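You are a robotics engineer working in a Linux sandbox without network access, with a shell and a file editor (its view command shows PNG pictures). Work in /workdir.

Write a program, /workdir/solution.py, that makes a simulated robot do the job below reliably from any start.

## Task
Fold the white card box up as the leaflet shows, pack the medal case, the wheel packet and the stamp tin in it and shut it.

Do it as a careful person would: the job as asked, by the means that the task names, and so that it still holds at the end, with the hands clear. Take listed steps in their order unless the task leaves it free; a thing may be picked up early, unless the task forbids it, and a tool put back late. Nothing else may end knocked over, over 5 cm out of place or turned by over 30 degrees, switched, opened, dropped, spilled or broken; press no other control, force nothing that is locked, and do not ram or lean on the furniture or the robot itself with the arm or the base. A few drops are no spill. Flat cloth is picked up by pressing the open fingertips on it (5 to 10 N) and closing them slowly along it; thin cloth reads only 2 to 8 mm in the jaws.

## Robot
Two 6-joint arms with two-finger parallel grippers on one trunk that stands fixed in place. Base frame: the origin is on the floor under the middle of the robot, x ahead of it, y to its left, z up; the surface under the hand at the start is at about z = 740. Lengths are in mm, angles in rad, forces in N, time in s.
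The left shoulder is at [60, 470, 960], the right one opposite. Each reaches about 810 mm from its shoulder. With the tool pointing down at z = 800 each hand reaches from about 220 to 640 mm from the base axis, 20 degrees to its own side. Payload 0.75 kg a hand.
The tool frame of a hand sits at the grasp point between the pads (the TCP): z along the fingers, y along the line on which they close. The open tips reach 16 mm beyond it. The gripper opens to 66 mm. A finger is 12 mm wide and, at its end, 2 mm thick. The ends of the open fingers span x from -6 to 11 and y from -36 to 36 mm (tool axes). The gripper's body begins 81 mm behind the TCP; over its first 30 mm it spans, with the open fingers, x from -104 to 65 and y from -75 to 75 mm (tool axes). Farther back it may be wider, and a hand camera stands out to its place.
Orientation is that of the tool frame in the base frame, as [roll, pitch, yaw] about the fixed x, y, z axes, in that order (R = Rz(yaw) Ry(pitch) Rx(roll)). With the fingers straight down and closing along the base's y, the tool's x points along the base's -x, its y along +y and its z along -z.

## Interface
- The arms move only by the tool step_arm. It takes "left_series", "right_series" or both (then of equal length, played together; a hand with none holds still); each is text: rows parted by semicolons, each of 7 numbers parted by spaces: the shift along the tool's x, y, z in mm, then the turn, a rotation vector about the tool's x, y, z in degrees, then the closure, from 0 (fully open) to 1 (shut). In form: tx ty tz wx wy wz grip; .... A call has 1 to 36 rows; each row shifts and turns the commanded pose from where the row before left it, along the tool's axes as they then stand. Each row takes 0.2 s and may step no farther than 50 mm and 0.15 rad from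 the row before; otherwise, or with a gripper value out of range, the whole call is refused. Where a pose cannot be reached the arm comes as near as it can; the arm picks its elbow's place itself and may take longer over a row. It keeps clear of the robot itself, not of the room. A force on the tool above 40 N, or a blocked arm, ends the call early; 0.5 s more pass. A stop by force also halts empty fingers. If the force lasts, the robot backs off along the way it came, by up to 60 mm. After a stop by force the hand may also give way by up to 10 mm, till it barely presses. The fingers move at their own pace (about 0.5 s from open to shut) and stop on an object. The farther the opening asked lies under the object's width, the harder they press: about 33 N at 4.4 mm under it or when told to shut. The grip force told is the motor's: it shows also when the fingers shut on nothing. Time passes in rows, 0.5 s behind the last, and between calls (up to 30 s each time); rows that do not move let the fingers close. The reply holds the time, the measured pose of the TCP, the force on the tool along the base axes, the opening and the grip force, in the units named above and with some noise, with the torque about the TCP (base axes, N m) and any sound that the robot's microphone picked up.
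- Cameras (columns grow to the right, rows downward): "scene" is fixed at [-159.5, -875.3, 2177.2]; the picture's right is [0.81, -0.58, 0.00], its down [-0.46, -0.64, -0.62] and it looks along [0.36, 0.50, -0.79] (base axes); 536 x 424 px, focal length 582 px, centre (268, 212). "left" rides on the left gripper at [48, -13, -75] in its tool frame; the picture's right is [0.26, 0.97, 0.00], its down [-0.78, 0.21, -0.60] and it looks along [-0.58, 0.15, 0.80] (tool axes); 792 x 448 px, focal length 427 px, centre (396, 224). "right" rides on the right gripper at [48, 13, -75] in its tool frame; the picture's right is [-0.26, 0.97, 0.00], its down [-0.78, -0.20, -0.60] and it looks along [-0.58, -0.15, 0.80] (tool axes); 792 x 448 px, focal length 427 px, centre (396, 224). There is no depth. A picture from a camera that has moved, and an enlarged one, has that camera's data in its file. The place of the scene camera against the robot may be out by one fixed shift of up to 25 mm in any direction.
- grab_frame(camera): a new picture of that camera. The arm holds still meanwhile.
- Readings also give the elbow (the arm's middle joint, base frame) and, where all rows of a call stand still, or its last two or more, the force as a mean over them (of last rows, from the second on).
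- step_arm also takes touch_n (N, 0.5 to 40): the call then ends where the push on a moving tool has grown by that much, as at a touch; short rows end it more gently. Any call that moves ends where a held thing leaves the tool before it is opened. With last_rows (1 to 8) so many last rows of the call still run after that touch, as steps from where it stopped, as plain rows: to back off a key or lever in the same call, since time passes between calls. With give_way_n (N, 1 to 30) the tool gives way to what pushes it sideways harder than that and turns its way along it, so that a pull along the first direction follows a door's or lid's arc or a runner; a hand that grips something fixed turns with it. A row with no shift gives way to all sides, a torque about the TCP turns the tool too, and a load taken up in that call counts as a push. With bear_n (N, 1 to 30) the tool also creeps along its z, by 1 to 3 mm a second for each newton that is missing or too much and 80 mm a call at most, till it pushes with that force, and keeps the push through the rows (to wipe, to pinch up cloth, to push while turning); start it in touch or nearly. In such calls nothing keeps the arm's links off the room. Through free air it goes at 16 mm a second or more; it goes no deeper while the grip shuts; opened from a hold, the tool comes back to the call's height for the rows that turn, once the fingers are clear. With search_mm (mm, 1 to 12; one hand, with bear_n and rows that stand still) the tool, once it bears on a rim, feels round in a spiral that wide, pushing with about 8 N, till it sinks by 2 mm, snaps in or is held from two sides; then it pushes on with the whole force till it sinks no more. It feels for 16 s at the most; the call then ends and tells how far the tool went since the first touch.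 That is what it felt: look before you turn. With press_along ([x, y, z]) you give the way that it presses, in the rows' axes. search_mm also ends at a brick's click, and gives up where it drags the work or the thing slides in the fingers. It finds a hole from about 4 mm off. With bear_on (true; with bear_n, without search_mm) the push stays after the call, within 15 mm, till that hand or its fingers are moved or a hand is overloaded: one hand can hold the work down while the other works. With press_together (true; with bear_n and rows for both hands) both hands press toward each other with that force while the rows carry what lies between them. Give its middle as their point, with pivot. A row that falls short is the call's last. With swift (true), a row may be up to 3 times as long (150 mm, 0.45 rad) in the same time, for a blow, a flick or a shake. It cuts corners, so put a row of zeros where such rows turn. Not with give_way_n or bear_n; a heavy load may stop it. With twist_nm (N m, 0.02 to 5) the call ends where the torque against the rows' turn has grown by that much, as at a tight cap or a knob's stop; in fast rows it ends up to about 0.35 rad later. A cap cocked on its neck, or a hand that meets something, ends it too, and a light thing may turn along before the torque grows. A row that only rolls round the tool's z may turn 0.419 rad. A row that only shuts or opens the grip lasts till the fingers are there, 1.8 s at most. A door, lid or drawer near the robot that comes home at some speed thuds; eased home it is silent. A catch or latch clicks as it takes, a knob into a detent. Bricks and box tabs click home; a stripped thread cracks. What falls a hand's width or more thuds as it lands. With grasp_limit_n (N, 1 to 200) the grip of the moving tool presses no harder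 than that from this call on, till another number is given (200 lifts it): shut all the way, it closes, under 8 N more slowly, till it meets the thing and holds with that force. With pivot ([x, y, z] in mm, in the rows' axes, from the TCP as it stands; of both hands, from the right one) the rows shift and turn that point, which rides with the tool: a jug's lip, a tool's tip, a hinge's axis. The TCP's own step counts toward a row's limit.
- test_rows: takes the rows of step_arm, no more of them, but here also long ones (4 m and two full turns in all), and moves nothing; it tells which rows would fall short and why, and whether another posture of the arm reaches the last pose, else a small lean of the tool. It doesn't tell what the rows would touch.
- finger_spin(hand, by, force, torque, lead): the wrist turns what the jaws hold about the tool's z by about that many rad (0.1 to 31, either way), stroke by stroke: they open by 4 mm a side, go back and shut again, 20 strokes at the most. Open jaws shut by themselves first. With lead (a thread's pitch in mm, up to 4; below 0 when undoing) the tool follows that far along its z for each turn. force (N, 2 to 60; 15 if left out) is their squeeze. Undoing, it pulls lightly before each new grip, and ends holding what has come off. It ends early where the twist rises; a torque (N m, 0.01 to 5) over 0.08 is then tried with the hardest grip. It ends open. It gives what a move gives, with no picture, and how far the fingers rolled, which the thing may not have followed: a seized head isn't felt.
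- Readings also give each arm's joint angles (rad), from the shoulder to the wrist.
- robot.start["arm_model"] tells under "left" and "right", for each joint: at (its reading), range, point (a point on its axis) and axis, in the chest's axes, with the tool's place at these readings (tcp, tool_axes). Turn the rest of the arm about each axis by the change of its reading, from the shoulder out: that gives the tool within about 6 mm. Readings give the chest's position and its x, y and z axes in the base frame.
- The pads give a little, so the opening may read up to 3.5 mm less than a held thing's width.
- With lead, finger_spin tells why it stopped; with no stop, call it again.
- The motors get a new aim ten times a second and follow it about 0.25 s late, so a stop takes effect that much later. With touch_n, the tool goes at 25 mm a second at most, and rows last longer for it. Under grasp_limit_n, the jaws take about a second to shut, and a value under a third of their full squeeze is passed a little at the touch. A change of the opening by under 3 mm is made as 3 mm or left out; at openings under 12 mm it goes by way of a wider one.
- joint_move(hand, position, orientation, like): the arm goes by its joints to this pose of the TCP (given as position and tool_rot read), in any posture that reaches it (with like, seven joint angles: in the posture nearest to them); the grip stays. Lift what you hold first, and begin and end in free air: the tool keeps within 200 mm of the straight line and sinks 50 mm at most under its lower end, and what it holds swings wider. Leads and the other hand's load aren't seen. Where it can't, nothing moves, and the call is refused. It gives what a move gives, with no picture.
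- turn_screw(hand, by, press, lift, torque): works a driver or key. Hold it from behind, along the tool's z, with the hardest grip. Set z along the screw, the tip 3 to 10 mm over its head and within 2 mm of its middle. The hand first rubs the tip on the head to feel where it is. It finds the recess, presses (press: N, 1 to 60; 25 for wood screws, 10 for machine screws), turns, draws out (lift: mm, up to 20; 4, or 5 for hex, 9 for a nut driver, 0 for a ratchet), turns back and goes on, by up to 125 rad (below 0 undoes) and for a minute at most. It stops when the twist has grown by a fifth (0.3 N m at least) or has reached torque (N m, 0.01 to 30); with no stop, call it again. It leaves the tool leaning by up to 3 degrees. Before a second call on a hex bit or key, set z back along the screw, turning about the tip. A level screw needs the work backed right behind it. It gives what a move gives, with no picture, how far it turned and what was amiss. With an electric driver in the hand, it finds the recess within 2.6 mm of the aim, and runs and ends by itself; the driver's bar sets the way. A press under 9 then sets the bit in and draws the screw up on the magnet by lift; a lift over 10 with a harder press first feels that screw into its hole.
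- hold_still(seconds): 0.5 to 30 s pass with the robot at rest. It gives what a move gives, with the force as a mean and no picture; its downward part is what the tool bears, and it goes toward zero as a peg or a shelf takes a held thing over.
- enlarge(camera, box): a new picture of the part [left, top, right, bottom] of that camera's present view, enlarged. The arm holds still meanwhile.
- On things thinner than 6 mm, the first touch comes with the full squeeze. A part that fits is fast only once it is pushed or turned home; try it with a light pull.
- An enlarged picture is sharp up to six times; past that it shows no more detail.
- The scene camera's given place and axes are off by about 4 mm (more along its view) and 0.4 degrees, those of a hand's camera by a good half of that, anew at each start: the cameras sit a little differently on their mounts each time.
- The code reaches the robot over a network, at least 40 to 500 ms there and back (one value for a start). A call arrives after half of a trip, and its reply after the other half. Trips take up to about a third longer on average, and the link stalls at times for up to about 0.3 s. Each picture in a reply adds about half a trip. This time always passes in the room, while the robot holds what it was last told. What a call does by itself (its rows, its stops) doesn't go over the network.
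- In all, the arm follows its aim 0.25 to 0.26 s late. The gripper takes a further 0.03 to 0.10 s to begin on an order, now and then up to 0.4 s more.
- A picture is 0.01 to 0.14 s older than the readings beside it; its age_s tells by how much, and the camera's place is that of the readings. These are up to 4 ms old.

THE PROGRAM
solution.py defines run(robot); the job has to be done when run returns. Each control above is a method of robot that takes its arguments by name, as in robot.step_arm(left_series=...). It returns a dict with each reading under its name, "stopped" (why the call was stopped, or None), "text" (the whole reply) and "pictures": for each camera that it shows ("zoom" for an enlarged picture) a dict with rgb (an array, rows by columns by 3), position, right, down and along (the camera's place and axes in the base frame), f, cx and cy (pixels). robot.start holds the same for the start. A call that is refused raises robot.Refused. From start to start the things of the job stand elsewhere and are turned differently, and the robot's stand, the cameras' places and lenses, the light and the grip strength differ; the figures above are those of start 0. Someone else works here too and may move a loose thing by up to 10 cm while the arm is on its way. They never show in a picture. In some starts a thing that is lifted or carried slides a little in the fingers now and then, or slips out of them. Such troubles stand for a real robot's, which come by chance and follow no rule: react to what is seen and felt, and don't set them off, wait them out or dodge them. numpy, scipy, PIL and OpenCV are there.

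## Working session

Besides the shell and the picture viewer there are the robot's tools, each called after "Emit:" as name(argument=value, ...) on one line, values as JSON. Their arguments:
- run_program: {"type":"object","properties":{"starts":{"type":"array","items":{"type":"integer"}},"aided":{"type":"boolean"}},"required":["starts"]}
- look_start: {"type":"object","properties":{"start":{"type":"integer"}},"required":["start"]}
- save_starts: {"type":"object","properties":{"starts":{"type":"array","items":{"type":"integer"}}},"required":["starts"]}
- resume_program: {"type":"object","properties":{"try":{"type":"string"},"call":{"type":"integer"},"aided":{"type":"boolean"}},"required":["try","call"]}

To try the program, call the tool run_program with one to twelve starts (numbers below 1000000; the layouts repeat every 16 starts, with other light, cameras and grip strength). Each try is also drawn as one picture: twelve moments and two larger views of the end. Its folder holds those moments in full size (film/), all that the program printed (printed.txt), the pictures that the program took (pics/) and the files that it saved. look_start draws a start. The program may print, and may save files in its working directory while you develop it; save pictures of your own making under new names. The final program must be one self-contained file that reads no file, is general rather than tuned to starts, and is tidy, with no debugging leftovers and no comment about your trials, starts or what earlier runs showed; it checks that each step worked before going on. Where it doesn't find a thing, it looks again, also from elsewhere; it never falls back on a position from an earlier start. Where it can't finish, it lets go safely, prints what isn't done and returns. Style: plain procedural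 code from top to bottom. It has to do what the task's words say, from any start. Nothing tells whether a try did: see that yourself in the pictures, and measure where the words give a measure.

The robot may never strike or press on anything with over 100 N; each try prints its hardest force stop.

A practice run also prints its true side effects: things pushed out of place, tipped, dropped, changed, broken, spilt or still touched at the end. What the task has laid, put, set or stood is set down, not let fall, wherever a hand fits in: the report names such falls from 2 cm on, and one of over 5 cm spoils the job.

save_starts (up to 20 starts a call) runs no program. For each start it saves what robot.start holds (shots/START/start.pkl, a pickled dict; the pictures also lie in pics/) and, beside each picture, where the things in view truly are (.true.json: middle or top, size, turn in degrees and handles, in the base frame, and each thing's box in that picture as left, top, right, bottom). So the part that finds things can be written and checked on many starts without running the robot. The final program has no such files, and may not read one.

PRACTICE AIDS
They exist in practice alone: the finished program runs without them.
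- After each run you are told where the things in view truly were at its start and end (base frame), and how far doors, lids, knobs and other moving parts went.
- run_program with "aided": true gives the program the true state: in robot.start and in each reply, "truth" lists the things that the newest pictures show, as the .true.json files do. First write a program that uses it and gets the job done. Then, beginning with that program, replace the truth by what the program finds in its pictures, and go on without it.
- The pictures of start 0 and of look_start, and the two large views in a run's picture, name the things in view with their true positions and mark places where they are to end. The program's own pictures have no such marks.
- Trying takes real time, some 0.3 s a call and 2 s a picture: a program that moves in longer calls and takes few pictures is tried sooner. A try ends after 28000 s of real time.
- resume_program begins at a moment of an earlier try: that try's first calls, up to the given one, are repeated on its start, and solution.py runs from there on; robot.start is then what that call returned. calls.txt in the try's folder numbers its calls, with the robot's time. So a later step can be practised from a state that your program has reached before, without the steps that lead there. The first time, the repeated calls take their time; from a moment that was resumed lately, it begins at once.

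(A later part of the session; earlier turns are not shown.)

Emit:
run_program(starts=[204,205,206,207,208,209,210,211,212,213,214,215])

```text
start 204: the program ran to its end; ended at 2402 s after 704 calls; force stops 0; side effects: none; picture: runs/101_start204/film.png
truly, at the start (base frame, mm): white card box middle [360.0, -125.0, 741.0], turned 0.0 degrees; medal case middle [279.0, -531.0, 750.0], turned 83.0 degrees; white card box inside top [360.0, -124.0, 743.0], turned 0.0 degrees; wheel packet middle [421.0, 268.0, 750.0], turned -180.0 degrees; stamp tin middle [290.0, -427.0, 749.0], turned 32.0 degrees; white card box left back ear middle [249.0, -21.0, 741.0], turned to 0.0 degrees (shut 90.0, open 0.0); white card box back wall middle [360.0, -20.0, 741.0], turned to -0.0 degrees (shut 90.0, open 0.0); white card box left side middle [250.0, -126.0, 741.0], turned to 0.0 degrees (shut 90.0, open 0.0); white card box left lid wing middle [259.0, 83.0, 741.0], turned to 0.0 degrees (shut 90.0, open 0.0); white card box lid middle [359.0, 81.0, 741.0], turned to 0.0 degrees (shut 90.0, open 0.0); white card box right back ear middle [470.0, -20.0, 741.0], turned to 0.0 degrees (shut 90.0, open 0.0); white card box left front ear middle [251.0, -234.0, 741.0], turned to -0.0 degrees (shut 90.0, open 0.0); white card box front wall middle [361.0, -231.0, 741.0], turned to -0.0 degrees (shut 90.0, open 0.0); white card box right side middle [471.0, -125.0, 741.0], turned to 0.0 degrees (shut 90.0, open 0.0); white card box right lid wing middle [460.0, 85.0, 741.0], turned to 0.0 degrees (shut 90.0, open 0.0); white card box wall top middle [361.0, -259.0, 741.0], turned to -0.0 degrees (shut 90.0, open 0.0)
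truly, at the end (base frame, mm): white card box middle [364.0, 50.0, 741.0], turned -11.0 degrees; white card box inside top [365.0, 51.0, 743.0], turned -11.0 degrees; wheel packet middle [350.0, 87.0, 753.0], turned 168.0 degrees; white card box left back ear middle [321.0, 138.0, 766.0], turned to 89.4 degrees (shut 90.0, open 0.0); white card box back wall middle [380.0, 131.0, 766.0], turned to 87.5 degrees (shut 90.0, open 0.0); white card box right back ear middle [438.0, 115.0, 766.0], turned to 89.4 degrees (shut 90.0, open 0.0)
truly, parts that move: white card box left back ear turns from 90 (shut) to 0 (open) degrees: 0 at the start, -6.1 to 157.7 on the way, 89.4 at the end; white card box back wall turns from 90 (shut) to 0 (open) degrees: -0 at the start, -3.5 to 90.7 on the way, 87.5 at the end; white card box left side turns from 90 (shut) to 0 (open) degrees: 0 at the start, 0 to 92 on the way, 89.8 at the end; white card box left lid wing turns from 90 (shut) to 0 (open) degrees: 0 at the start, -0.1 to 152.9 on the way, 91.4 at the end; white card box lid turns from 90 (shut) to 0 (open) degrees: 0 at the start, 0 to 94.9 on the way, 94.9 at the end; white card box right back ear turns from 90 (shut) to 0 (open) degrees: 0 at the start, -5.4 to 159 on the way, 89.4 at the end; white card box left front ear turns from 90 (shut) to 0 (open) degrees: -0 at the start, -3 to 157.6 on the way, 89.6 at the end; white card box front wall turns from 90 (shut) to 0 (open) degrees: -0 at the start, -7.1 to 91.8 on the way, 89.5 at the end
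Trying to pack the wheel packet: stopped in row 13 (left hand): the held thing left the tool; the commanded pose is now the measured one.

start 205: the program ran to its end; ended at 2268 s after 662 calls; force stops 0; side effects: none; picture: runs/101_start205/film.png
truly, at the start (base frame, mm): white card box middle [376.0, -172.0, 741.0], turned 5.0 degrees; medal case middle [518.0, -361.0, 750.0], turned 62.0 degrees; white card box inside top [376.0, -170.0, 743.0], turned 5.0 degrees; wheel packet middle [274.0, 363.0, 750.0], turned -178.0 degrees; stamp tin middle [433.0, -456.0, 749.0], turned 171.0 degrees; white card box left lid wing middle [257.0, 28.0, 741.0], turned to 0.0 degrees (shut 90.0, open 0.0); white card box inner wall middle [390.0, -331.0, 741.0], turned to 0.0 degrees (shut 90.0, open 0.0); white card box lid middle [358.0, 34.0, 741.0], turned to 0.0 degrees (shut 90.0, open 0.0); white card box wall top middle [388.0, -304.0, 741.0], turned to -0.0 degrees (shut 90.0, open 0.0); white card box left back ear middle [257.0, -77.0, 741.0], turned to 0.0 degrees (shut 90.0, open 0.0); white card box front wall middle [385.0, -277.0, 741.0], turned to -0.0 degrees (shut 90.0, open 0.0); white card box back wall middle [367.0, -66.0, 741.0], turned to -0.0 degrees (shut 90.0, open 0.0); white card box right front ear middle [496.0, -269.0, 741.0], turned to -0.0 degrees (shut 90.0, open 0.0); white card box lid flap middle [349.0, 130.0, 741.0], turned to 0.0 degrees (shut 90.0, open 0.0); white card box right lid wing middle [458.0, 46.0, 741.0], turned to 0.0 degrees (shut 90.0, open 0.0); white card box left front ear middle [276.0, -288.0, 741.0], turned to -0.0 degrees (shut 90.0, open 0.0)
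truly, at the end (base frame, mm): white card box middle [380.0, 15.0, 741.0], turned -12.0 degrees; medal case middle [416.0, -14.0, 753.0], turned 78.0 degrees; white card box inside top [381.0, 17.0, 743.0], turned -12.0 degrees; stamp tin middle [341.0, -2.0, 752.0], turned 170.0 degrees; white card box left back ear middle [339.0, 104.0, 766.0], turned to 89.6 degrees (shut 90.0, open 0.0); white card box back wall middle [398.0, 96.0, 766.0], turned to 87.5 degrees (shut 90.0, open 0.0); white card box wall top middle [364.0, -62.0, 790.0], turned to 81.7 degrees (shut 90.0, open 0.0)
truly, parts that move: white card box left lid wing turns from 90 (shut) to 0 (open) degrees: 0 at the start, 0 to 158.1 on the way, 94.3 at the end; white card box inner wall turns from 90 (shut) to 0 (open) degrees: 0 at the start, -1.8 to 109.7 on the way, 97.4 at the end; white card box lid turns from 90 (shut) to 0 (open) degrees: 0 at the start, 0 to 94.9 on the way, 94.9 at the end; white card box wall top turns from 90 (shut) to 0 (open) degrees: -0 at the start, -2.2 to 111.7 on the way, 81.7 at the end; white card box left back ear turns from 90 (shut) to 0 (open) degrees: 0 at the start, -5.4 to 158.9 on the way, 89.6 at the end; white card box front wall turns from 90 (shut) to 0 (open) degrees: -0 at the start, -5.3 to 92 on the way, 89.5 at the end; white card box back wall turns from 90 (shut) to 0 (open) degrees: -0 at the start, -3.1 to 90.6 on the way, 87.5 at the end; white card box right front ear turns from 90 (shut) to 0 (open) degrees: -0 at the start, -1.3 to 158.1 on the way, 89.6 at the end

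start 206: the program ran to its end; ended at 2166 s after 599 calls; force stops 0; side effects: none; picture: runs/101_start206/film.png
truly, at the start (base frame, mm): white card box middle [439.0, -120.0, 741.0], turned 22.0 degrees; medal case middle [420.0, -405.0, 750.0], turned 86.0 degrees; white card box inside top [438.0, -118.0, 743.0], turned 22.0 degrees; wheel packet middle [534.0, 377.0, 750.0], turned -125.0 degrees; stamp tin middle [279.0, -344.0, 749.0], turned -63.0 degrees; white card box lid middle [361.0, 71.0, 741.0], turned to 0.0 degrees (shut 90.0, open 0.0); white card box left lid wing middle [267.0, 36.0, 741.0], turned to 0.0 degrees (shut 90.0, open 0.0); white card box lid flap middle [325.0, 160.0, 741.0], turned to 0.0 degrees (shut 90.0, open 0.0); white card box back wall middle [399.0, -22.0, 741.0], turned to -0.0 degrees (shut 90.0, open 0.0); white card box right lid wing middle [453.0, 112.0, 741.0], turned to 0.0 degrees (shut 90.0, open 0.0); white card box left back ear middle [297.0, -64.0, 741.0], turned to 0.0 degrees (shut 90.0, open 0.0); white card box right back ear middle [502.0, 19.0, 741.0], turned to 0.0 degrees (shut 90.0, open 0.0); white card box left front ear middle [377.0, -261.0, 741.0], turned to -0.0 degrees (shut 90.0, open 0.0); white card box left side middle [337.0, -161.0, 741.0], turned to 0.0 degrees (shut 90.0, open 0.0); white card box front wall middle [479.0, -218.0, 741.0], turned to -0.0 degrees (shut 90.0, open 0.0); white card box wall top middle [489.0, -243.0, 741.0], turned to -0.0 degrees (shut 90.0, open 0.0)
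truly, at the end (base frame, mm): white card box middle [362.0, 53.0, 741.0], turned -11.0 degrees; medal case middle [399.0, 27.0, 753.0], turned 168.0 degrees; white card box inside top [362.0, 55.0, 743.0], turned -11.0 degrees; white card box left back ear middle [318.0, 141.0, 766.0], turned to 89.6 degrees (shut 90.0, open 0.0); white card box back wall middle [377.0, 134.0, 766.0], turned to 87.6 degrees (shut 90.0, open 0.0); white card box right back ear middle [435.0, 119.0, 766.0], turned to 89.6 degrees (shut 90.0, open 0.0); white card box left lid wing middle [283.0, 73.0, 768.0], turned to 93.4 degrees (shut 90.0, open 0.0); white card box lid middle [363.0, 60.0, 786.0], turned to 94.9 degrees (shut 90.0, open 0.0)
truly, parts that move: white card box lid turns from 90 (shut) to 0 (open) degrees: 0 at the start, 0 to 94.9 on the way, 94.9 at the end; white card box left lid wing turns from 90 (shut) to 0 (open) degrees: 0 at the start, 0 to 156.7 on the way, 93.4 at the end; white card box lid flap turns from 90 (shut) to 0 (open) degrees: 0 at the start, 0 to 107.2 on the way, 84.8 at the end; white card box back wall turns from 90 (shut) to 0 (open) degrees: -0 at the start, -5.6 to 90.7 on the way, 87.6 at the end; white card box right lid wing turns from 90 (shut) to 0 (open) degrees: 0 at the start, 0 to 159.2 on the way, 94.9 at the end; white card box left back ear turns from 90 (shut) to 0 (open) degrees: 0 at the start, -4.8 to 161.6 on the way, 89.6 at the end; white card box right back ear turns from 90 (shut) to 0 (open) degrees: 0 at the start, -5.4 to 157.1 on the way, 89.6 at the end; white card box left front ear turns from 90 (shut) to 0 (open) degrees: -0 at the start, -0.8 to 159.1 on the way, 89.6 at the end

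start 207: the program ran to its end; ended at 2600 s after 698 calls; force stops 0; side effects: none; picture: runs/101_start207/film.png
truly, at the start (base frame, mm): white card box middle [417.0, 15.0, 741.0], turned 21.0 degrees; medal case middle [570.0, -329.0, 750.0], turned -107.0 degrees; white card box inside top [416.0, 17.0, 743.0], turned 21.0 degrees; wheel packet middle [283.0, 394.0, 750.0], turned -119.0 degrees; stamp tin middle [459.0, -277.0, 749.0], turned -36.0 degrees; white card box left front ear middle [353.0, -125.0, 741.0], turned to -0.0 degrees (shut 90.0, open 0.0); white card box back wall middle [379.0, 114.0, 741.0], turned to -0.0 degrees (shut 90.0, open 0.0); white card box left back ear middle [276.0, 73.0, 741.0], turned to 0.0 degrees (shut 90.0, open 0.0); white card box lid middle [342.0, 208.0, 741.0], turned to 0.0 degrees (shut 90.0, open 0.0); white card box inner wall middle [475.0, -134.0, 741.0], turned to 0.0 degrees (shut 90.0, open 0.0); white card box left lid wing middle [248.0, 174.0, 741.0], turned to 0.0 degrees (shut 90.0, open 0.0); white card box wall top middle [465.0, -109.0, 741.0], turned to -0.0 degrees (shut 90.0, open 0.0); white card box front wall middle [455.0, -83.0, 741.0], turned to -0.0 degrees (shut 90.0, open 0.0); white card box left side middle [314.0, -25.0, 741.0], turned to 0.0 degrees (shut 90.0, open 0.0); white card box right lid wing middle [435.0, 247.0, 741.0], turned to 0.0 degrees (shut 90.0, open 0.0); white card box right back ear middle [482.0, 153.0, 741.0], turned to 0.0 degrees (shut 90.0, open 0.0)
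truly, at the end (base frame, mm): white card box middle [376.0, 59.0, 741.0], turned -10.0 degrees; medal case middle [413.0, 30.0, 753.0], turned -10.0 degrees; wheel packet middle [359.0, 96.0, 753.0], turned 170.0 degrees; stamp tin middle [340.0, 39.0, 752.0], turned -9.0 degrees; white card box left back ear middle [331.0, 146.0, 766.0], turned to 89.7 degrees (shut 90.0, open 0.0); white card box back wall middle [391.0, 140.0, 766.0], turned to 87.6 degrees (shut 90.0, open 0.0); white card box left lid wing middle [297.0, 77.0, 768.0], turned to 93.6 degrees (shut 90.0, open 0.0)
truly, parts that move: white card box left front ear turns from 90 (shut) to 0 (open) degrees: -0 at the start, -2 to 158.1 on the way, 89.6 at the end; white card box back wall turns from 90 (shut) to 0 (open) degrees: -0 at the start, -6.1 to 90.7 on the way, 87.6 at the end; white card box left back ear turns from 90 (shut) to 0 (open) degrees: 0 at the start, -5.5 to 159.2 on the way, 89.7 at the end; white card box lid turns from 90 (shut) to 0 (open) degrees: 0 at the start, 0 to 94.9 on the way, 94.9 at the end; white card box inner wall turns from 90 (shut) to 0 (open) degrees: 0 at the start, -1.9 to 113.8 on the way, 96.2 at the end; white card box left lid wing turns from 90 (shut) to 0 (open) degrees: 0 at the start, 0 to 157.1 on the way, 93.6 at the end; white card box wall top turns from 90 (shut) to 0 (open) degrees: -0 at the start, -2.3 to 111.7 on the way, 82.9 at the end; white card box front wall turns from 90 (shut) to 0 (open) degrees: -0 at the start, -5.9 to 91.5 on the way, 89.4 at the end

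start 208: the program ran to its end; ended at 2185 s after 621 calls; force stops 1, the hardest at 40 N; side effects: none; picture: runs/101_start208/film.png
truly, at the start (base frame, mm): white card box middle [442.0, -85.0, 741.0], turned 19.0 degrees; medal case middle [433.0, -365.0, 750.0], turned 126.0 degrees; white card box inside top [442.0, -83.0, 743.0], turned 19.0 degrees; wheel packet middle [363.0, 377.0, 750.0], turned -149.0 degrees; stamp tin middle [539.0, -335.0, 749.0], turned -153.0 degrees; white card box lid middle [376.0, 111.0, 741.0], turned to 0.0 degrees (shut 90.0, open 0.0); white card box left lid wing middle [280.0, 82.0, 741.0], turned to 0.0 degrees (shut 90.0, open 0.0); white card box lid flap middle [346.0, 202.0, 741.0], turned to 0.0 degrees (shut 90.0, open 0.0); white card box back wall middle [408.0, 16.0, 741.0], turned to -0.0 degrees (shut 90.0, open 0.0); white card box left back ear middle [304.0, -20.0, 741.0], turned to 0.0 degrees (shut 90.0, open 0.0); white card box right lid wing middle [471.0, 146.0, 741.0], turned to 0.0 degrees (shut 90.0, open 0.0); white card box left front ear middle [372.0, -222.0, 741.0], turned to -0.0 degrees (shut 90.0, open 0.0); white card box right back ear middle [513.0, 50.0, 741.0], turned to 0.0 degrees (shut 90.0, open 0.0); white card box left side middle [337.0, -120.0, 741.0], turned to 0.0 degrees (shut 90.0, open 0.0); white card box front wall middle [476.0, -185.0, 741.0], turned to -0.0 degrees (shut 90.0, open 0.0); white card box wall top middle [485.0, -211.0, 741.0], turned to -0.0 degrees (shut 90.0, open 0.0)
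truly, at the end (base frame, mm): white card box middle [382.0, 50.0, 741.0], turned -13.0 degrees; medal case middle [418.0, 24.0, 753.0], turned 168.0 degrees; white card box inside top [382.0, 51.0, 743.0], turned -13.0 degrees; stamp tin middle [346.0, 35.0, 752.0], turned 168.0 degrees; white card box left back ear middle [341.0, 139.0, 766.0], turned to 90.7 degrees (shut 90.0, open 0.0); white card box back wall middle [400.0, 130.0, 766.0], turned to 87.6 degrees (shut 90.0, open 0.0); white card box right back ear middle [457.0, 113.0, 766.0], turned to 90.4 degrees (shut 90.0, open 0.0); white card box left lid wing middle [304.0, 72.0, 768.0], turned to 94.6 degrees (shut 90.0, open 0.0); white card box left side middle [297.0, 68.0, 766.0], turned to 89.7 degrees (shut 90.0, open 0.0)
truly, parts that move: white card box lid turns from 90 (shut) to 0 (open) degrees: 0 at the start, 0 to 94.8 on the way, 94.8 at the end; white card box left lid wing turns from 90 (shut) to 0 (open) degrees: 0 at the start, 0 to 158.4 on the way, 94.6 at the end; white card box lid flap turns from 90 (shut) to 0 (open) degrees: 0 at the start, 0 to 107.2 on the way, 84.9 at the end; white card box back wall turns from 90 (shut) to 0 (open) degrees: -0 at the start, -4.4 to 90.6 on the way, 87.6 at the end; white card box left back ear turns from 90 (shut) to 0 (open) degrees: 0 at the start, -4.2 to 164.2 on the way, 90.7 at the end; white card box right lid wing turns from 90 (shut) to 0 (open) degrees: 0 at the start, 0 to 145.9 on the way, 87.8 at the end; white card box left front ear turns from 90 (shut) to 0 (open) degrees: -0 at the start, -1 to 159.4 on the way, 89.6 at the end; white card box right back ear turns from 90 (shut) to 0 (open) degrees: 0 at the start,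 -4.1 to 157.2 on the way, 90.4 at the end
Trying to fold the ears in: stopped in row 28 (left hand): the force on the tool passed its limit at 40 N (the readings are from after the stop); the commanded pose is now the measured one.

start 209: the program ran to its end; ended at 2567 s after 721 calls; force stops 0; side effects: none; picture: runs/101_start209/film.png
truly, at the start (base frame, mm): white card box middle [512.0, 189.0, 741.0], turned 9.0 degrees; medal case middle [432.0, -158.0, 750.0], turned -52.0 degrees; white card box inside top [512.0, 191.0, 743.0], turned 9.0 degrees; wheel packet middle [333.0, 485.0, 750.0], turned 73.0 degrees; stamp tin middle [598.0, -265.0, 749.0], turned -85.0 degrees; white card box left back ear middle [387.0, 276.0, 741.0], turned to 0.0 degrees (shut 90.0, open 0.0); white card box left side middle [403.0, 172.0, 741.0], turned to 0.0 degrees (shut 90.0, open 0.0); white card box left front ear middle [420.0, 66.0, 741.0], turned to -0.0 degrees (shut 90.0, open 0.0); white card box left lid wing middle [381.0, 381.0, 741.0], turned to 0.0 degrees (shut 90.0, open 0.0); white card box back wall middle [496.0, 294.0, 741.0], turned to -0.0 degrees (shut 90.0, open 0.0); white card box lid middle [480.0, 393.0, 741.0], turned to 0.0 degrees (shut 90.0, open 0.0); white card box inner wall middle [537.0, 31.0, 741.0], turned to 0.0 degrees (shut 90.0, open 0.0); white card box wall top middle [533.0, 58.0, 741.0], turned to -0.0 degrees (shut 90.0, open 0.0); white card box front wall middle [529.0, 85.0, 741.0], turned to -0.0 degrees (shut 90.0, open 0.0); white card box lid flap middle [466.0, 488.0, 741.0], turned to 0.0 degrees (shut 90.0, open 0.0); white card box right back ear middle [605.0, 310.0, 741.0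], turned to 0.0 degrees (shut 90.0, open 0.0)
truly, at the end (base frame, mm): white card box middle [382.0, 18.0, 741.0], turned -11.0 degrees; white card box inside top [382.0, 20.0, 743.0], turned -11.0 degrees; wheel packet middle [365.0, 61.0, 753.0], turned -11.0 degrees; white card box left back ear middle [339.0, 106.0, 766.0], turned to 89.7 degrees (shut 90.0, open 0.0); white card box back wall middle [398.0, 99.0, 766.0], turned to 87.5 degrees (shut 90.0, open 0.0)
truly, parts that move: white card box left back ear turns from 90 (shut) to 0 (open) degrees: 0 at the start, -5.3 to 159.6 on the way, 89.7 at the end; white card box left side turns from 90 (shut) to 0 (open) degrees: 0 at the start, 0 to 92 on the way, 89.7 at the end; white card box left front ear turns from 90 (shut) to 0 (open) degrees: -0 at the start, -1.6 to 161.8 on the way, 89.6 at the end; white card box left lid wing turns from 90 (shut) to 0 (open) degrees: 0 at the start, -0.1 to 158 on the way, 94.1 at the end; white card box back wall turns from 90 (shut) to 0 (open) degrees: -0 at the start, -4.7 to 90.6 on the way, 87.5 at the end; white card box lid turns from 90 (shut) to 0 (open) degrees: 0 at the start, 0 to 94.9 on the way, 94.9 at the end; white card box inner wall turns from 90 (shut) to 0 (open) degrees: 0 at the start, -1.9 to 118.9 on the way, 98.6 at the end; white card box wall top turns from 90 (shut) to 0 (open) degrees: -0 at the start, -2.3 to 114.3 on the way, 80.5 at the end

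start 210: the program ran to its end; ended at 2256 s after 647 calls; force stops 0; side effects: none; picture: runs/101_start210/film.png
truly, at the start (base frame, mm): white card box middle [414.0, -88.0, 741.0], turned -7.0 degrees; medal case middle [407.0, -317.0, 750.0], turned -31.0 degrees; white card box inside top [414.0, -86.0, 743.0], turned -7.0 degrees; wheel packet middle [445.0, 371.0, 750.0], turned 53.0 degrees; stamp tin middle [566.0, -305.0, 749.0], turned -22.0 degrees; white card box inner wall middle [393.0, -247.0, 741.0], turned to 0.0 degrees (shut 90.0, open 0.0); white card box wall top middle [397.0, -220.0, 741.0], turned to -0.0 degrees (shut 90.0, open 0.0); white card box front wall middle [401.0, -193.0, 741.0], turned to -0.0 degrees (shut 90.0, open 0.0); white card box left front ear middle [291.0, -180.0, 741.0], turned to -0.0 degrees (shut 90.0, open 0.0); white card box left back ear middle [318.0, 31.0, 741.0], turned to 0.0 degrees (shut 90.0, open 0.0); white card box left lid wing middle [342.0, 133.0, 741.0], turned to 0.0 degrees (shut 90.0, open 0.0); white card box right front ear middle [510.0, -209.0, 741.0], turned to -0.0 degrees (shut 90.0, open 0.0); white card box left side middle [304.0, -73.0, 741.0], turned to 0.0 degrees (shut 90.0, open 0.0); white card box back wall middle [428.0, 17.0, 741.0], turned to -0.0 degrees (shut 90.0, open 0.0); white card box lid middle [441.0, 117.0, 741.0], turned to 0.0 degrees (shut 90.0, open 0.0); white card box right side middle [524.0, -102.0, 741.0], turned to 0.0 degrees (shut 90.0, open 0.0)
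truly, at the end (base frame, mm): white card box middle [411.0, -20.0, 741.0], turned -11.0 degrees; medal case middle [448.0, -46.0, 753.0], turned -12.0 degrees; white card box inside top [411.0, -18.0, 743.0], turned -11.0 degrees; white card box wall top middle [395.0, -97.0, 790.0], turned to 81.4 degrees (shut 90.0, open 0.0); white card box front wall middle [395.0, -100.0, 766.0], turned to 89.5 degrees (shut 90.0, open 0.0); white card box inner wall middle [396.0, -93.0, 767.0], turned to 97.7 degrees (shut 90.0, open 0.0); white card box right front ear middle [452.0, -108.0, 766.0], turned to 89.6 degrees (shut 90.0, open 0.0); white card box left front ear middle [339.0, -85.0, 766.0], turned to 89.6 degrees (shut 90.0, open 0.0); white card box lid flap middle [397.0, -88.0, 763.0], turned to 84.7 degrees (shut 90.0, open 0.0)
truly, parts that move: white card box inner wall turns from 90 (shut) to 0 (open) degrees: 0 at the start, -1.7 to 110.8 on the way, 97.7 at the end; white card box wall top turns from 90 (shut) to 0 (open) degrees: -0 at the start, -2.2 to 115.2 on the way, 81.4 at the end; white card box front wall turns from 90 (shut) to 0 (open) degrees: -0 at the start, -5 to 91.8 on the way, 89.5 at the end; white card box left front ear turns from 90 (shut) to 0 (open) degrees: -0 at the start, -0.8 to 156.3 on the way, 89.6 at the end; white card box left back ear turns from 90 (shut) to 0 (open) degrees: 0 at the start, -4.6 to 158.8 on the way, 89.5 at the end; white card box left lid wing turns from 90 (shut) to 0 (open) degrees: 0 at the start, 0 to 157.1 on the way, 93.8 at the end; white card box right front ear turns from 90 (shut) to 0 (open) degrees: -0 at the start, -1.7 to 158.1 on the way, 89.6 at the end; white card box left side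 turns from 90 (shut) to 0 (open) degrees: 0 at the start, 0 to 137.7 on the way, 89.6 at the end

start 211: the program ran to its end; ended at 2208 s after 654 calls; force stops 0; side effects: none; picture: runs/101_start211/film.png
truly, at the start (base frame, mm): white card box middle [440.0, -101.0, 741.0], turned -5.0 degrees; medal case middle [295.0, -313.0, 750.0], turned 61.0 degrees; white card box inside top [440.0, -99.0, 743.0], turned -5.0 degrees; wheel packet middle [620.0, 256.0, 750.0], turned -31.0 degrees; stamp tin middle [438.0, -396.0, 749.0], turned 29.0 degrees; white card box left back ear middle [338.0, 13.0, 741.0], turned to 0.0 degrees (shut 90.0, open 0.0); white card box inner wall middle [427.0, -260.0, 741.0], turned to 0.0 degrees (shut 90.0, open 0.0); white card box wall top middle [429.0, -234.0, 741.0], turned to -0.0 degrees (shut 90.0, open 0.0); white card box left lid wing middle [357.0, 116.0, 741.0], turned to 0.0 degrees (shut 90.0, open 0.0); white card box back wall middle [448.0, 5.0, 741.0], turned to -0.0 degrees (shut 90.0, open 0.0); white card box right front ear middle [541.0, -217.0, 741.0], turned to -0.0 degrees (shut 90.0, open 0.0); white card box front wall middle [431.0, -206.0, 741.0], turned to -0.0 degrees (shut 90.0, open 0.0); white card box left side middle [329.0, -92.0, 741.0], turned to 0.0 degrees (shut 90.0, open 0.0); white card box lid middle [457.0, 105.0, 741.0], turned to 0.0 degrees (shut 90.0, open 0.0); white card box left front ear middle [321.0, -199.0, 741.0], turned to -0.0 degrees (shut 90.0, open 0.0); white card box lid flap middle [464.0, 200.0, 741.0], turned to 0.0 degrees (shut 90.0, open 0.0)
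truly, at the end (base frame, mm): white card box middle [411.0, -12.0, 741.0], turned -11.0 degrees; medal case middle [447.0, -39.0, 753.0], turned 78.0 degrees; white card box inside top [411.0, -10.0, 743.0], turned -11.0 degrees; wheel packet middle [390.0, 26.0, 753.0], turned -11.0 degrees; white card box wall top middle [396.0, -89.0, 790.0], turned to 82.4 degrees (shut 90.0, open 0.0); white card box front wall middle [395.0, -92.0, 766.0], turned to 89.5 degrees (shut 90.0, open 0.0); white card box left back ear middle [368.0, 77.0, 766.0], turned to 89.6 degrees (shut 90.0, open 0.0); white card box right front ear middle [452.0, -100.0, 766.0], turned to 89.6 degrees (shut 90.0, open 0.0); white card box inner wall middle [396.0, -85.0, 767.0], turned to 96.8 degrees (shut 90.0, open 0.0); white card box left front ear middle [339.0, -77.0, 766.0], turned to 89.6 degrees (shut 90.0, open 0.0)
truly, parts that move: white card box left back ear turns from 90 (shut) to 0 (open) degrees: 0 at the start, -5.3 to 157.6 on the way, 89.6 at the end; white card box inner wall turns from 90 (shut) to 0 (open) degrees: 0 at the start, -1.8 to 116.2 on the way, 96.8 at the end; white card box wall top turns from 90 (shut) to 0 (open) degrees: -0 at the start, -2.2 to 115.5 on the way, 82.4 at the end; white card box left lid wing turns from 90 (shut) to 0 (open) degrees: 0 at the start, 0 to 155.2 on the way, 92.4 at the end; white card box back wall turns from 90 (shut) to 0 (open) degrees: -0 at the start, -5.5 to 90.6 on the way, 87.5 at the end; white card box right front ear turns from 90 (shut) to 0 (open) degrees: -0 at the start, -1.9 to 159.6 on the way, 89.6 at the end; white card box front wall turns from 90 (shut) to 0 (open) degrees: -0 at the start, -5.5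 to 92 on the way, 89.5 at the end; white card box left side turns from 90 (shut) to 0 (open) degrees: 0 at the start, 0 to 92 on the way, 89.7 at the end

start 212: the program ran to its end; ended at 2302 s after 709 calls; force stops 0; side effects: none; picture: runs/101_start212/film.png
truly, at the start (base frame, mm): white card box middle [408.0, 31.0, 741.0], turned 29.0 degrees; medal case middle [399.0, -229.0, 750.0], turned -80.0 degrees; white card box inside top [407.0, 32.0, 743.0], turned 29.0 degrees; wheel packet middle [389.0, 464.0, 750.0], turned -15.0 degrees; stamp tin middle [528.0, -261.0, 749.0], turned 75.0 degrees; white card box back wall middle [357.0, 123.0, 741.0], turned to -0.0 degrees (shut 90.0, open 0.0); white card box lid middle [308.0, 211.0, 741.0], turned to -0.0 degrees (shut 90.0, open 0.0); white card box right back ear middle [454.0, 176.0, 741.0], turned to 0.0 degrees (shut 90.0, open 0.0); white card box right lid wing middle [395.0, 262.0, 741.0], turned to 0.0 degrees (shut 90.0, open 0.0); white card box left front ear middle [363.0, -117.0, 741.0], turned to -0.0 degrees (shut 90.0, open 0.0); white card box left lid wing middle [219.0, 165.0, 741.0], turned to 0.0 degrees (shut 90.0, open 0.0); white card box lid flap middle [262.0, 295.0, 741.0], turned to 0.0 degrees (shut 90.0, open 0.0); white card box left back ear middle [260.0, 69.0, 741.0], turned to 0.0 degrees (shut 90.0, open 0.0); white card box right side middle [505.0, 84.0, 741.0], turned to 0.0 degrees (shut 90.0, open 0.0); white card box inner wall middle [485.0, -110.0, 741.0], turned to 0.0 degrees (shut 90.0, open 0.0); white card box wall top middle [472.0, -86.0, 741.0], turned to -0.0 degrees (shut 90.0, open 0.0)
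truly, at the end (base frame, mm): white card box middle [376.0, 22.0, 741.0], turned -11.0 degrees; medal case middle [414.0, -5.0, 753.0], turned -10.0 degrees; white card box inside top [377.0, 23.0, 743.0], turned -11.0 degrees; white card box left back ear middle [333.0, 110.0, 766.0], turned to 89.7 degrees (shut 90.0, open 0.0); white card box back wall middle [392.0, 103.0, 766.0], turned to 87.6 degrees (shut 90.0, open 0.0); white card box wall top middle [361.0, -55.0, 790.0], turned to 80.6 degrees (shut 90.0, open 0.0)
truly, parts that move: white card box back wall turns from 90 (shut) to 0 (open) degrees: -0 at the start, -5.4 to 90.5 on the way, 87.6 at the end; white card box lid turns from 90 (shut) to 0 (open) degrees: -0 at the start, -0 to 94.9 on the way, 94.9 at the end; white card box right back ear turns from 90 (shut) to 0 (open) degrees: 0 at the start, -5.1 to 157.3 on the way, 89.7 at the end; white card box right lid wing turns from 90 (shut) to 0 (open) degrees: 0 at the start, 0 to 157.4 on the way, 93.9 at the end; white card box left front ear turns from 90 (shut) to 0 (open) degrees: -0 at the start, -1.1 to 155.8 on the way, 89.6 at the end; white card box left lid wing turns from 90 (shut) to 0 (open) degrees: 0 at the start, 0 to 156.3 on the way, 93.3 at the end; white card box lid flap turns from 90 (shut) to 0 (open) degrees: 0 at the start, -0.8 to 107.2 on the way, 84.8 at the end; white card box left back ear turns from 90 (shut) to 0 (open) degrees: 0 at the start, -5 to 157.4 on the way, 89.7 at the end

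start 213: the program ran to its end; ended at 2573 s after 697 calls; force stops 0; side effects: none; picture: runs/101_start213/film.png
truly, at the start (base frame, mm): white card box middle [413.0, 124.0, 741.0], turned 34.0 degrees; medal case middle [284.0, -183.0, 750.0], turned -1.0 degrees; white card box inside top [412.0, 125.0, 743.0], turned 34.0 degrees; wheel packet middle [446.0, 453.0, 750.0], turned 131.0 degrees; stamp tin middle [378.0, -250.0, 749.0], turned -82.0 degrees; white card box left front ear middle [382.0, -27.0, 741.0], turned to -0.0 degrees (shut 90.0, open 0.0); white card box left side middle [322.0, 62.0, 741.0], turned to 0.0 degrees (shut 90.0, open 0.0); white card box front wall middle [473.0, 36.0, 741.0], turned to -0.0 degrees (shut 90.0, open 0.0); white card box wall top middle [488.0, 13.0, 741.0], turned to -0.0 degrees (shut 90.0, open 0.0); white card box inner wall middle [503.0, -9.0, 741.0], turned to 0.0 degrees (shut 90.0, open 0.0); white card box left back ear middle [263.0, 149.0, 741.0], turned to 0.0 degrees (shut 90.0, open 0.0); white card box back wall middle [354.0, 211.0, 741.0], turned to -0.0 degrees (shut 90.0, open 0.0); white card box left lid wing middle [213.0, 241.0, 741.0], turned to 0.0 degrees (shut 90.0, open 0.0); white card box lid middle [298.0, 295.0, 741.0], turned to 0.0 degrees (shut 90.0, open 0.0); white card box right back ear middle [446.0, 273.0, 741.0], turned to 0.0 degrees (shut 90.0, open 0.0); white card box right front ear middle [565.0, 96.0, 741.0], turned to -0.0 degrees (shut 90.0, open 0.0)
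truly, at the end (base frame, mm): white card box middle [413.0, -54.0, 741.0], turned -12.0 degrees; medal case middle [452.0, -84.0, 753.0], turned -12.0 degrees; white card box inside top [414.0, -52.0, 743.0], turned -12.0 degrees; wheel packet middle [398.0, -16.0, 753.0], turned -12.0 degrees; stamp tin middle [377.0, -71.0, 752.0], turned 168.0 degrees; white card box wall top middle [397.0, -131.0, 790.0], turned to 83.1 degrees (shut 90.0, open 0.0); white card box front wall middle [396.0, -134.0, 766.0], turned to 89.5 degrees (shut 90.0, open 0.0); white card box inner wall middle [397.0, -128.0, 767.0], turned to 97.4 degrees (shut 90.0, open 0.0); white card box right front ear middle [453.0, -143.0, 766.0], turned to 89.6 degrees (shut 90.0, open 0.0); white card box left front ear middle [341.0, -119.0, 766.0], turned to 89.6 degrees (shut 90.0, open 0.0)
truly, parts that move: white card box left front ear turns from 90 (shut) to 0 (open) degrees: -0 at the start, -1.2 to 160.9 on the way, 89.6 at the end; white card box left side turns from 90 (shut) to 0 (open) degrees: 0 at the start, 0 to 92 on the way, 89.6 at the end; white card box front wall turns from 90 (shut) to 0 (open) degrees: -0 at the start, -4.6 to 91.7 on the way, 89.5 at the end; white card box wall top turns from 90 (shut) to 0 (open) degrees: -0 at the start, -1.9 to 120.8 on the way, 83.1 at the end; white card box inner wall turns from 90 (shut) to 0 (open) degrees: 0 at the start, -1.5 to 110 on the way, 97.4 at the end; white card box left back ear turns from 90 (shut) to 0 (open) degrees: 0 at the start, -4.4 to 159.7 on the way, 89.9 at the end; white card box back wall turns from 90 (shut) to 0 (open) degrees: -0 at the start, -2.7 to 90.5 on the way, 87.5 at the end; white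 card box left lid wing turns from 90 (shut) to 0 (open) degrees: 0 at the start, 0 to 153.2 on the way, 91.4 at the end

start 214: the program ran to its end; ended at 2452 s after 684 calls; force stops 0; side effects: none; picture: runs/101_start214/film.png
truly, at the start (base frame, mm): white card box middle [419.0, -78.0, 741.0], turned -4.0 degrees; medal case middle [338.0, -354.0, 750.0], turned -72.0 degrees; white card box inside top [420.0, -76.0, 743.0], turned -4.0 degrees; wheel packet middle [406.0, 296.0, 750.0], turned -54.0 degrees; stamp tin middle [500.0, -464.0, 749.0], turned -7.0 degrees; white card box left back ear middle [317.0, 34.0, 741.0], turned to 0.0 degrees (shut 90.0, open 0.0); white card box back wall middle [427.0, 27.0, 741.0], turned to -0.0 degrees (shut 90.0, open 0.0); white card box left lid wing middle [334.0, 138.0, 741.0], turned to 0.0 degrees (shut 90.0, open 0.0); white card box left side middle [309.0, -71.0, 741.0], turned to 0.0 degrees (shut 90.0, open 0.0); white card box inner wall middle [409.0, -238.0, 741.0], turned to 0.0 degrees (shut 90.0, open 0.0); white card box lid middle [434.0, 128.0, 741.0], turned to -0.0 degrees (shut 90.0, open 0.0); white card box wall top middle [410.0, -211.0, 741.0], turned to -0.0 degrees (shut 90.0, open 0.0); white card box front wall middle [412.0, -184.0, 741.0], turned to -0.0 degrees (shut 90.0, open 0.0); white card box right back ear middle [537.0, 19.0, 741.0], turned to 0.0 degrees (shut 90.0, open 0.0); white card box left front ear middle [302.0, -178.0, 741.0], turned to -0.0 degrees (shut 90.0, open 0.0); white card box right lid wing middle [534.0, 124.0, 741.0], turned to 0.0 degrees (shut 90.0, open 0.0)
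truly, at the end (base frame, mm): white card box middle [411.0, -15.0, 741.0], turned 0.0 degrees; medal case middle [450.0, -34.0, 753.0], turned 1.0 degrees; white card box inside top [411.0, -14.0, 743.0], turned 0.0 degrees; wheel packet middle [387.0, 27.0, 753.0], turned -1.0 degrees; white card box wall top middle [411.0, -94.0, 790.0], turned to 82.0 degrees (shut 90.0, open 0.0); white card box left front ear middle [354.0, -94.0, 766.0], turned to 89.6 degrees (shut 90.0, open 0.0); white card box front wall middle [411.0, -97.0, 766.0], turned to 89.5 degrees (shut 90.0, open 0.0); white card box inner wall middle [411.0, -90.0, 767.0], turned to 97.1 degrees (shut 90.0, open 0.0); white card box lid flap middle [411.0, -86.0, 763.0], turned to 84.8 degrees (shut 90.0, open 0.0)
truly, parts that move: white card box left back ear turns from 90 (shut) to 0 (open) degrees: 0 at the start, -5.4 to 160.6 on the way, 89.5 at the end; white card box back wall turns from 90 (shut) to 0 (open) degrees: -0 at the start, -3.5 to 90.6 on the way, 87.5 at the end; white card box left lid wing turns from 90 (shut) to 0 (open) degrees: 0 at the start, 0 to 157.5 on the way, 94 at the end; white card box left side turns from 90 (shut) to 0 (open) degrees: 0 at the start, 0 to 92 on the way, 89.6 at the end; white card box inner wall turns from 90 (shut) to 0 (open) degrees: 0 at the start, -1.8 to 109.6 on the way, 97.1 at the end; white card box lid turns from 90 (shut) to 0 (open) degrees: -0 at the start, -0 to 94.9 on the way, 94.9 at the end; white card box wall top turns from 90 (shut) to 0 (open) degrees: -0 at the start, -2.2 to 116.9 on the way, 82 at the end; white card box front wall turns from 90 (shut) to 0 (open) degrees: -0 at the start, -5.3 to 91.6 on the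 way, 89.5 at the end

start 215: the program ran to its end; ended at 2207 s after 598 calls; force stops 0; side effects: none; picture: runs/101_start215/film.png
truly, at the start (base frame, mm): white card box middle [413.0, -3.0, 741.0], turned -165.0 degrees; medal case middle [308.0, -363.0, 750.0], turned -111.0 degrees; white card box inside top [413.0, -5.0, 743.0], turned -165.0 degrees; wheel packet middle [431.0, 272.0, 750.0], turned -121.0 degrees; stamp tin middle [405.0, -373.0, 749.0], turned -21.0 degrees; white card box right lid wing middle [370.0, -231.0, 741.0], turned to 0.0 degrees (shut 90.0, open 0.0); white card box lid flap middle [491.0, -295.0, 741.0], turned to 0.0 degrees (shut 90.0, open 0.0); white card box lid middle [466.0, -202.0, 741.0], turned to 0.0 degrees (shut 90.0, open 0.0); white card box right front ear middle [279.0, 73.0, 741.0], turned to -0.0 degrees (shut 90.0, open 0.0); white card box right back ear middle [333.0, -133.0, 741.0], turned to 0.0 degrees (shut 90.0, open 0.0); white card box right side middle [306.0, -31.0, 741.0], turned to 0.0 degrees (shut 90.0, open 0.0); white card box front wall middle [386.0, 99.0, 741.0], turned to -0.0 degrees (shut 90.0, open 0.0); white card box wall top middle [379.0, 126.0, 741.0], turned to -0.0 degrees (shut 90.0, open 0.0); white card box back wall middle [440.0, -105.0, 741.0], turned to -0.0 degrees (shut 90.0, open 0.0); white card box inner wall middle [372.0, 152.0, 741.0], turned to 0.0 degrees (shut 90.0, open 0.0); white card box left lid wing middle [564.0, -179.0, 741.0], turned to 0.0 degrees (shut 90.0, open 0.0)
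truly, at the end (base frame, mm): white card box middle [376.0, -29.0, 741.0], turned -169.0 degrees; medal case middle [419.0, -49.0, 753.0], turned 11.0 degrees; white card box inside top [377.0, -31.0, 743.0], turned -169.0 degrees; wheel packet middle [355.0, -3.0, 753.0], turned -169.0 degrees; stamp tin middle [350.0, -67.0, 752.0], turned 11.0 degrees; white card box right back ear middle [333.0, -118.0, 766.0], turned to 89.6 degrees (shut 90.0, open 0.0); white card box back wall middle [392.0, -110.0, 766.0], turned to 87.6 degrees (shut 90.0, open 0.0)
truly, parts that move: white card box right lid wing turns from 90 (shut) to 0 (open) degrees: 0 at the start, 0 to 156.8 on the way, 93.4 at the end; white card box lid flap turns from 90 (shut) to 0 (open) degrees: 0 at the start, -0.9 to 106.3 on the way, 84.8 at the end; white card box lid turns from 90 (shut) to 0 (open) degrees: 0 at the start, 0 to 94.9 on the way, 94.9 at the end; white card box right front ear turns from 90 (shut) to 0 (open) degrees: -0 at the start, -1.3 to 157.5 on the way, 89.6 at the end; white card box right back ear turns from 90 (shut) to 0 (open) degrees: 0 at the start, -5.3 to 156.9 on the way, 89.6 at the end; white card box right side turns from 90 (shut) to 0 (open) degrees: 0 at the start, 0 to 138.1 on the way, 89.7 at the end; white card box front wall turns from 90 (shut) to 0 (open) degrees: -0 at the start, -6.6 to 91.3 on the way, 89.5 at the end; white card box wall top turns from 90 (shut) to 0 (open) degrees: -0 at the start, -2.9 to 109.9 on the way, 80.3 at the end
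```

```bash
cd /workdir; ls runs/101_start204 runs/101_start204/film; ls runs/101_start204/pics | tail -4; python3 - <<'E'
from PIL import Image, ImageDraw
import glob
W=Image.new('RGB',(4*400,3*330))
for k,s in enumerate(range(204,216)):
    fs=sorted(glob.glob('/workdir/runs/101_start%d/pics/*.png'%s))
    im=Image.open(fs[-1]).convert('RGB').crop((196,60,596,390)); ImageDraw.Draw(im).text((5,5),str(s),fill='red')
    W.paste(im,(k%4*400,k//4*330))
W.save('/workdir/pics/s.png')
E
```

```text
runs/101_start204:
calls.txt
film
film.png
pics
printed.txt
solution.py

runs/101_start204/film:
00_0s.png
01_51s.png
02_117s.png
03_167s.png
04_298s.png
05_508s.png
06_844s.png
07_1139s.png
08_1401s.png
09_1650s.png
10_2055s.png
11_2402s.png
764_left.json
764_left.png
765_right.json
765_right.png
```

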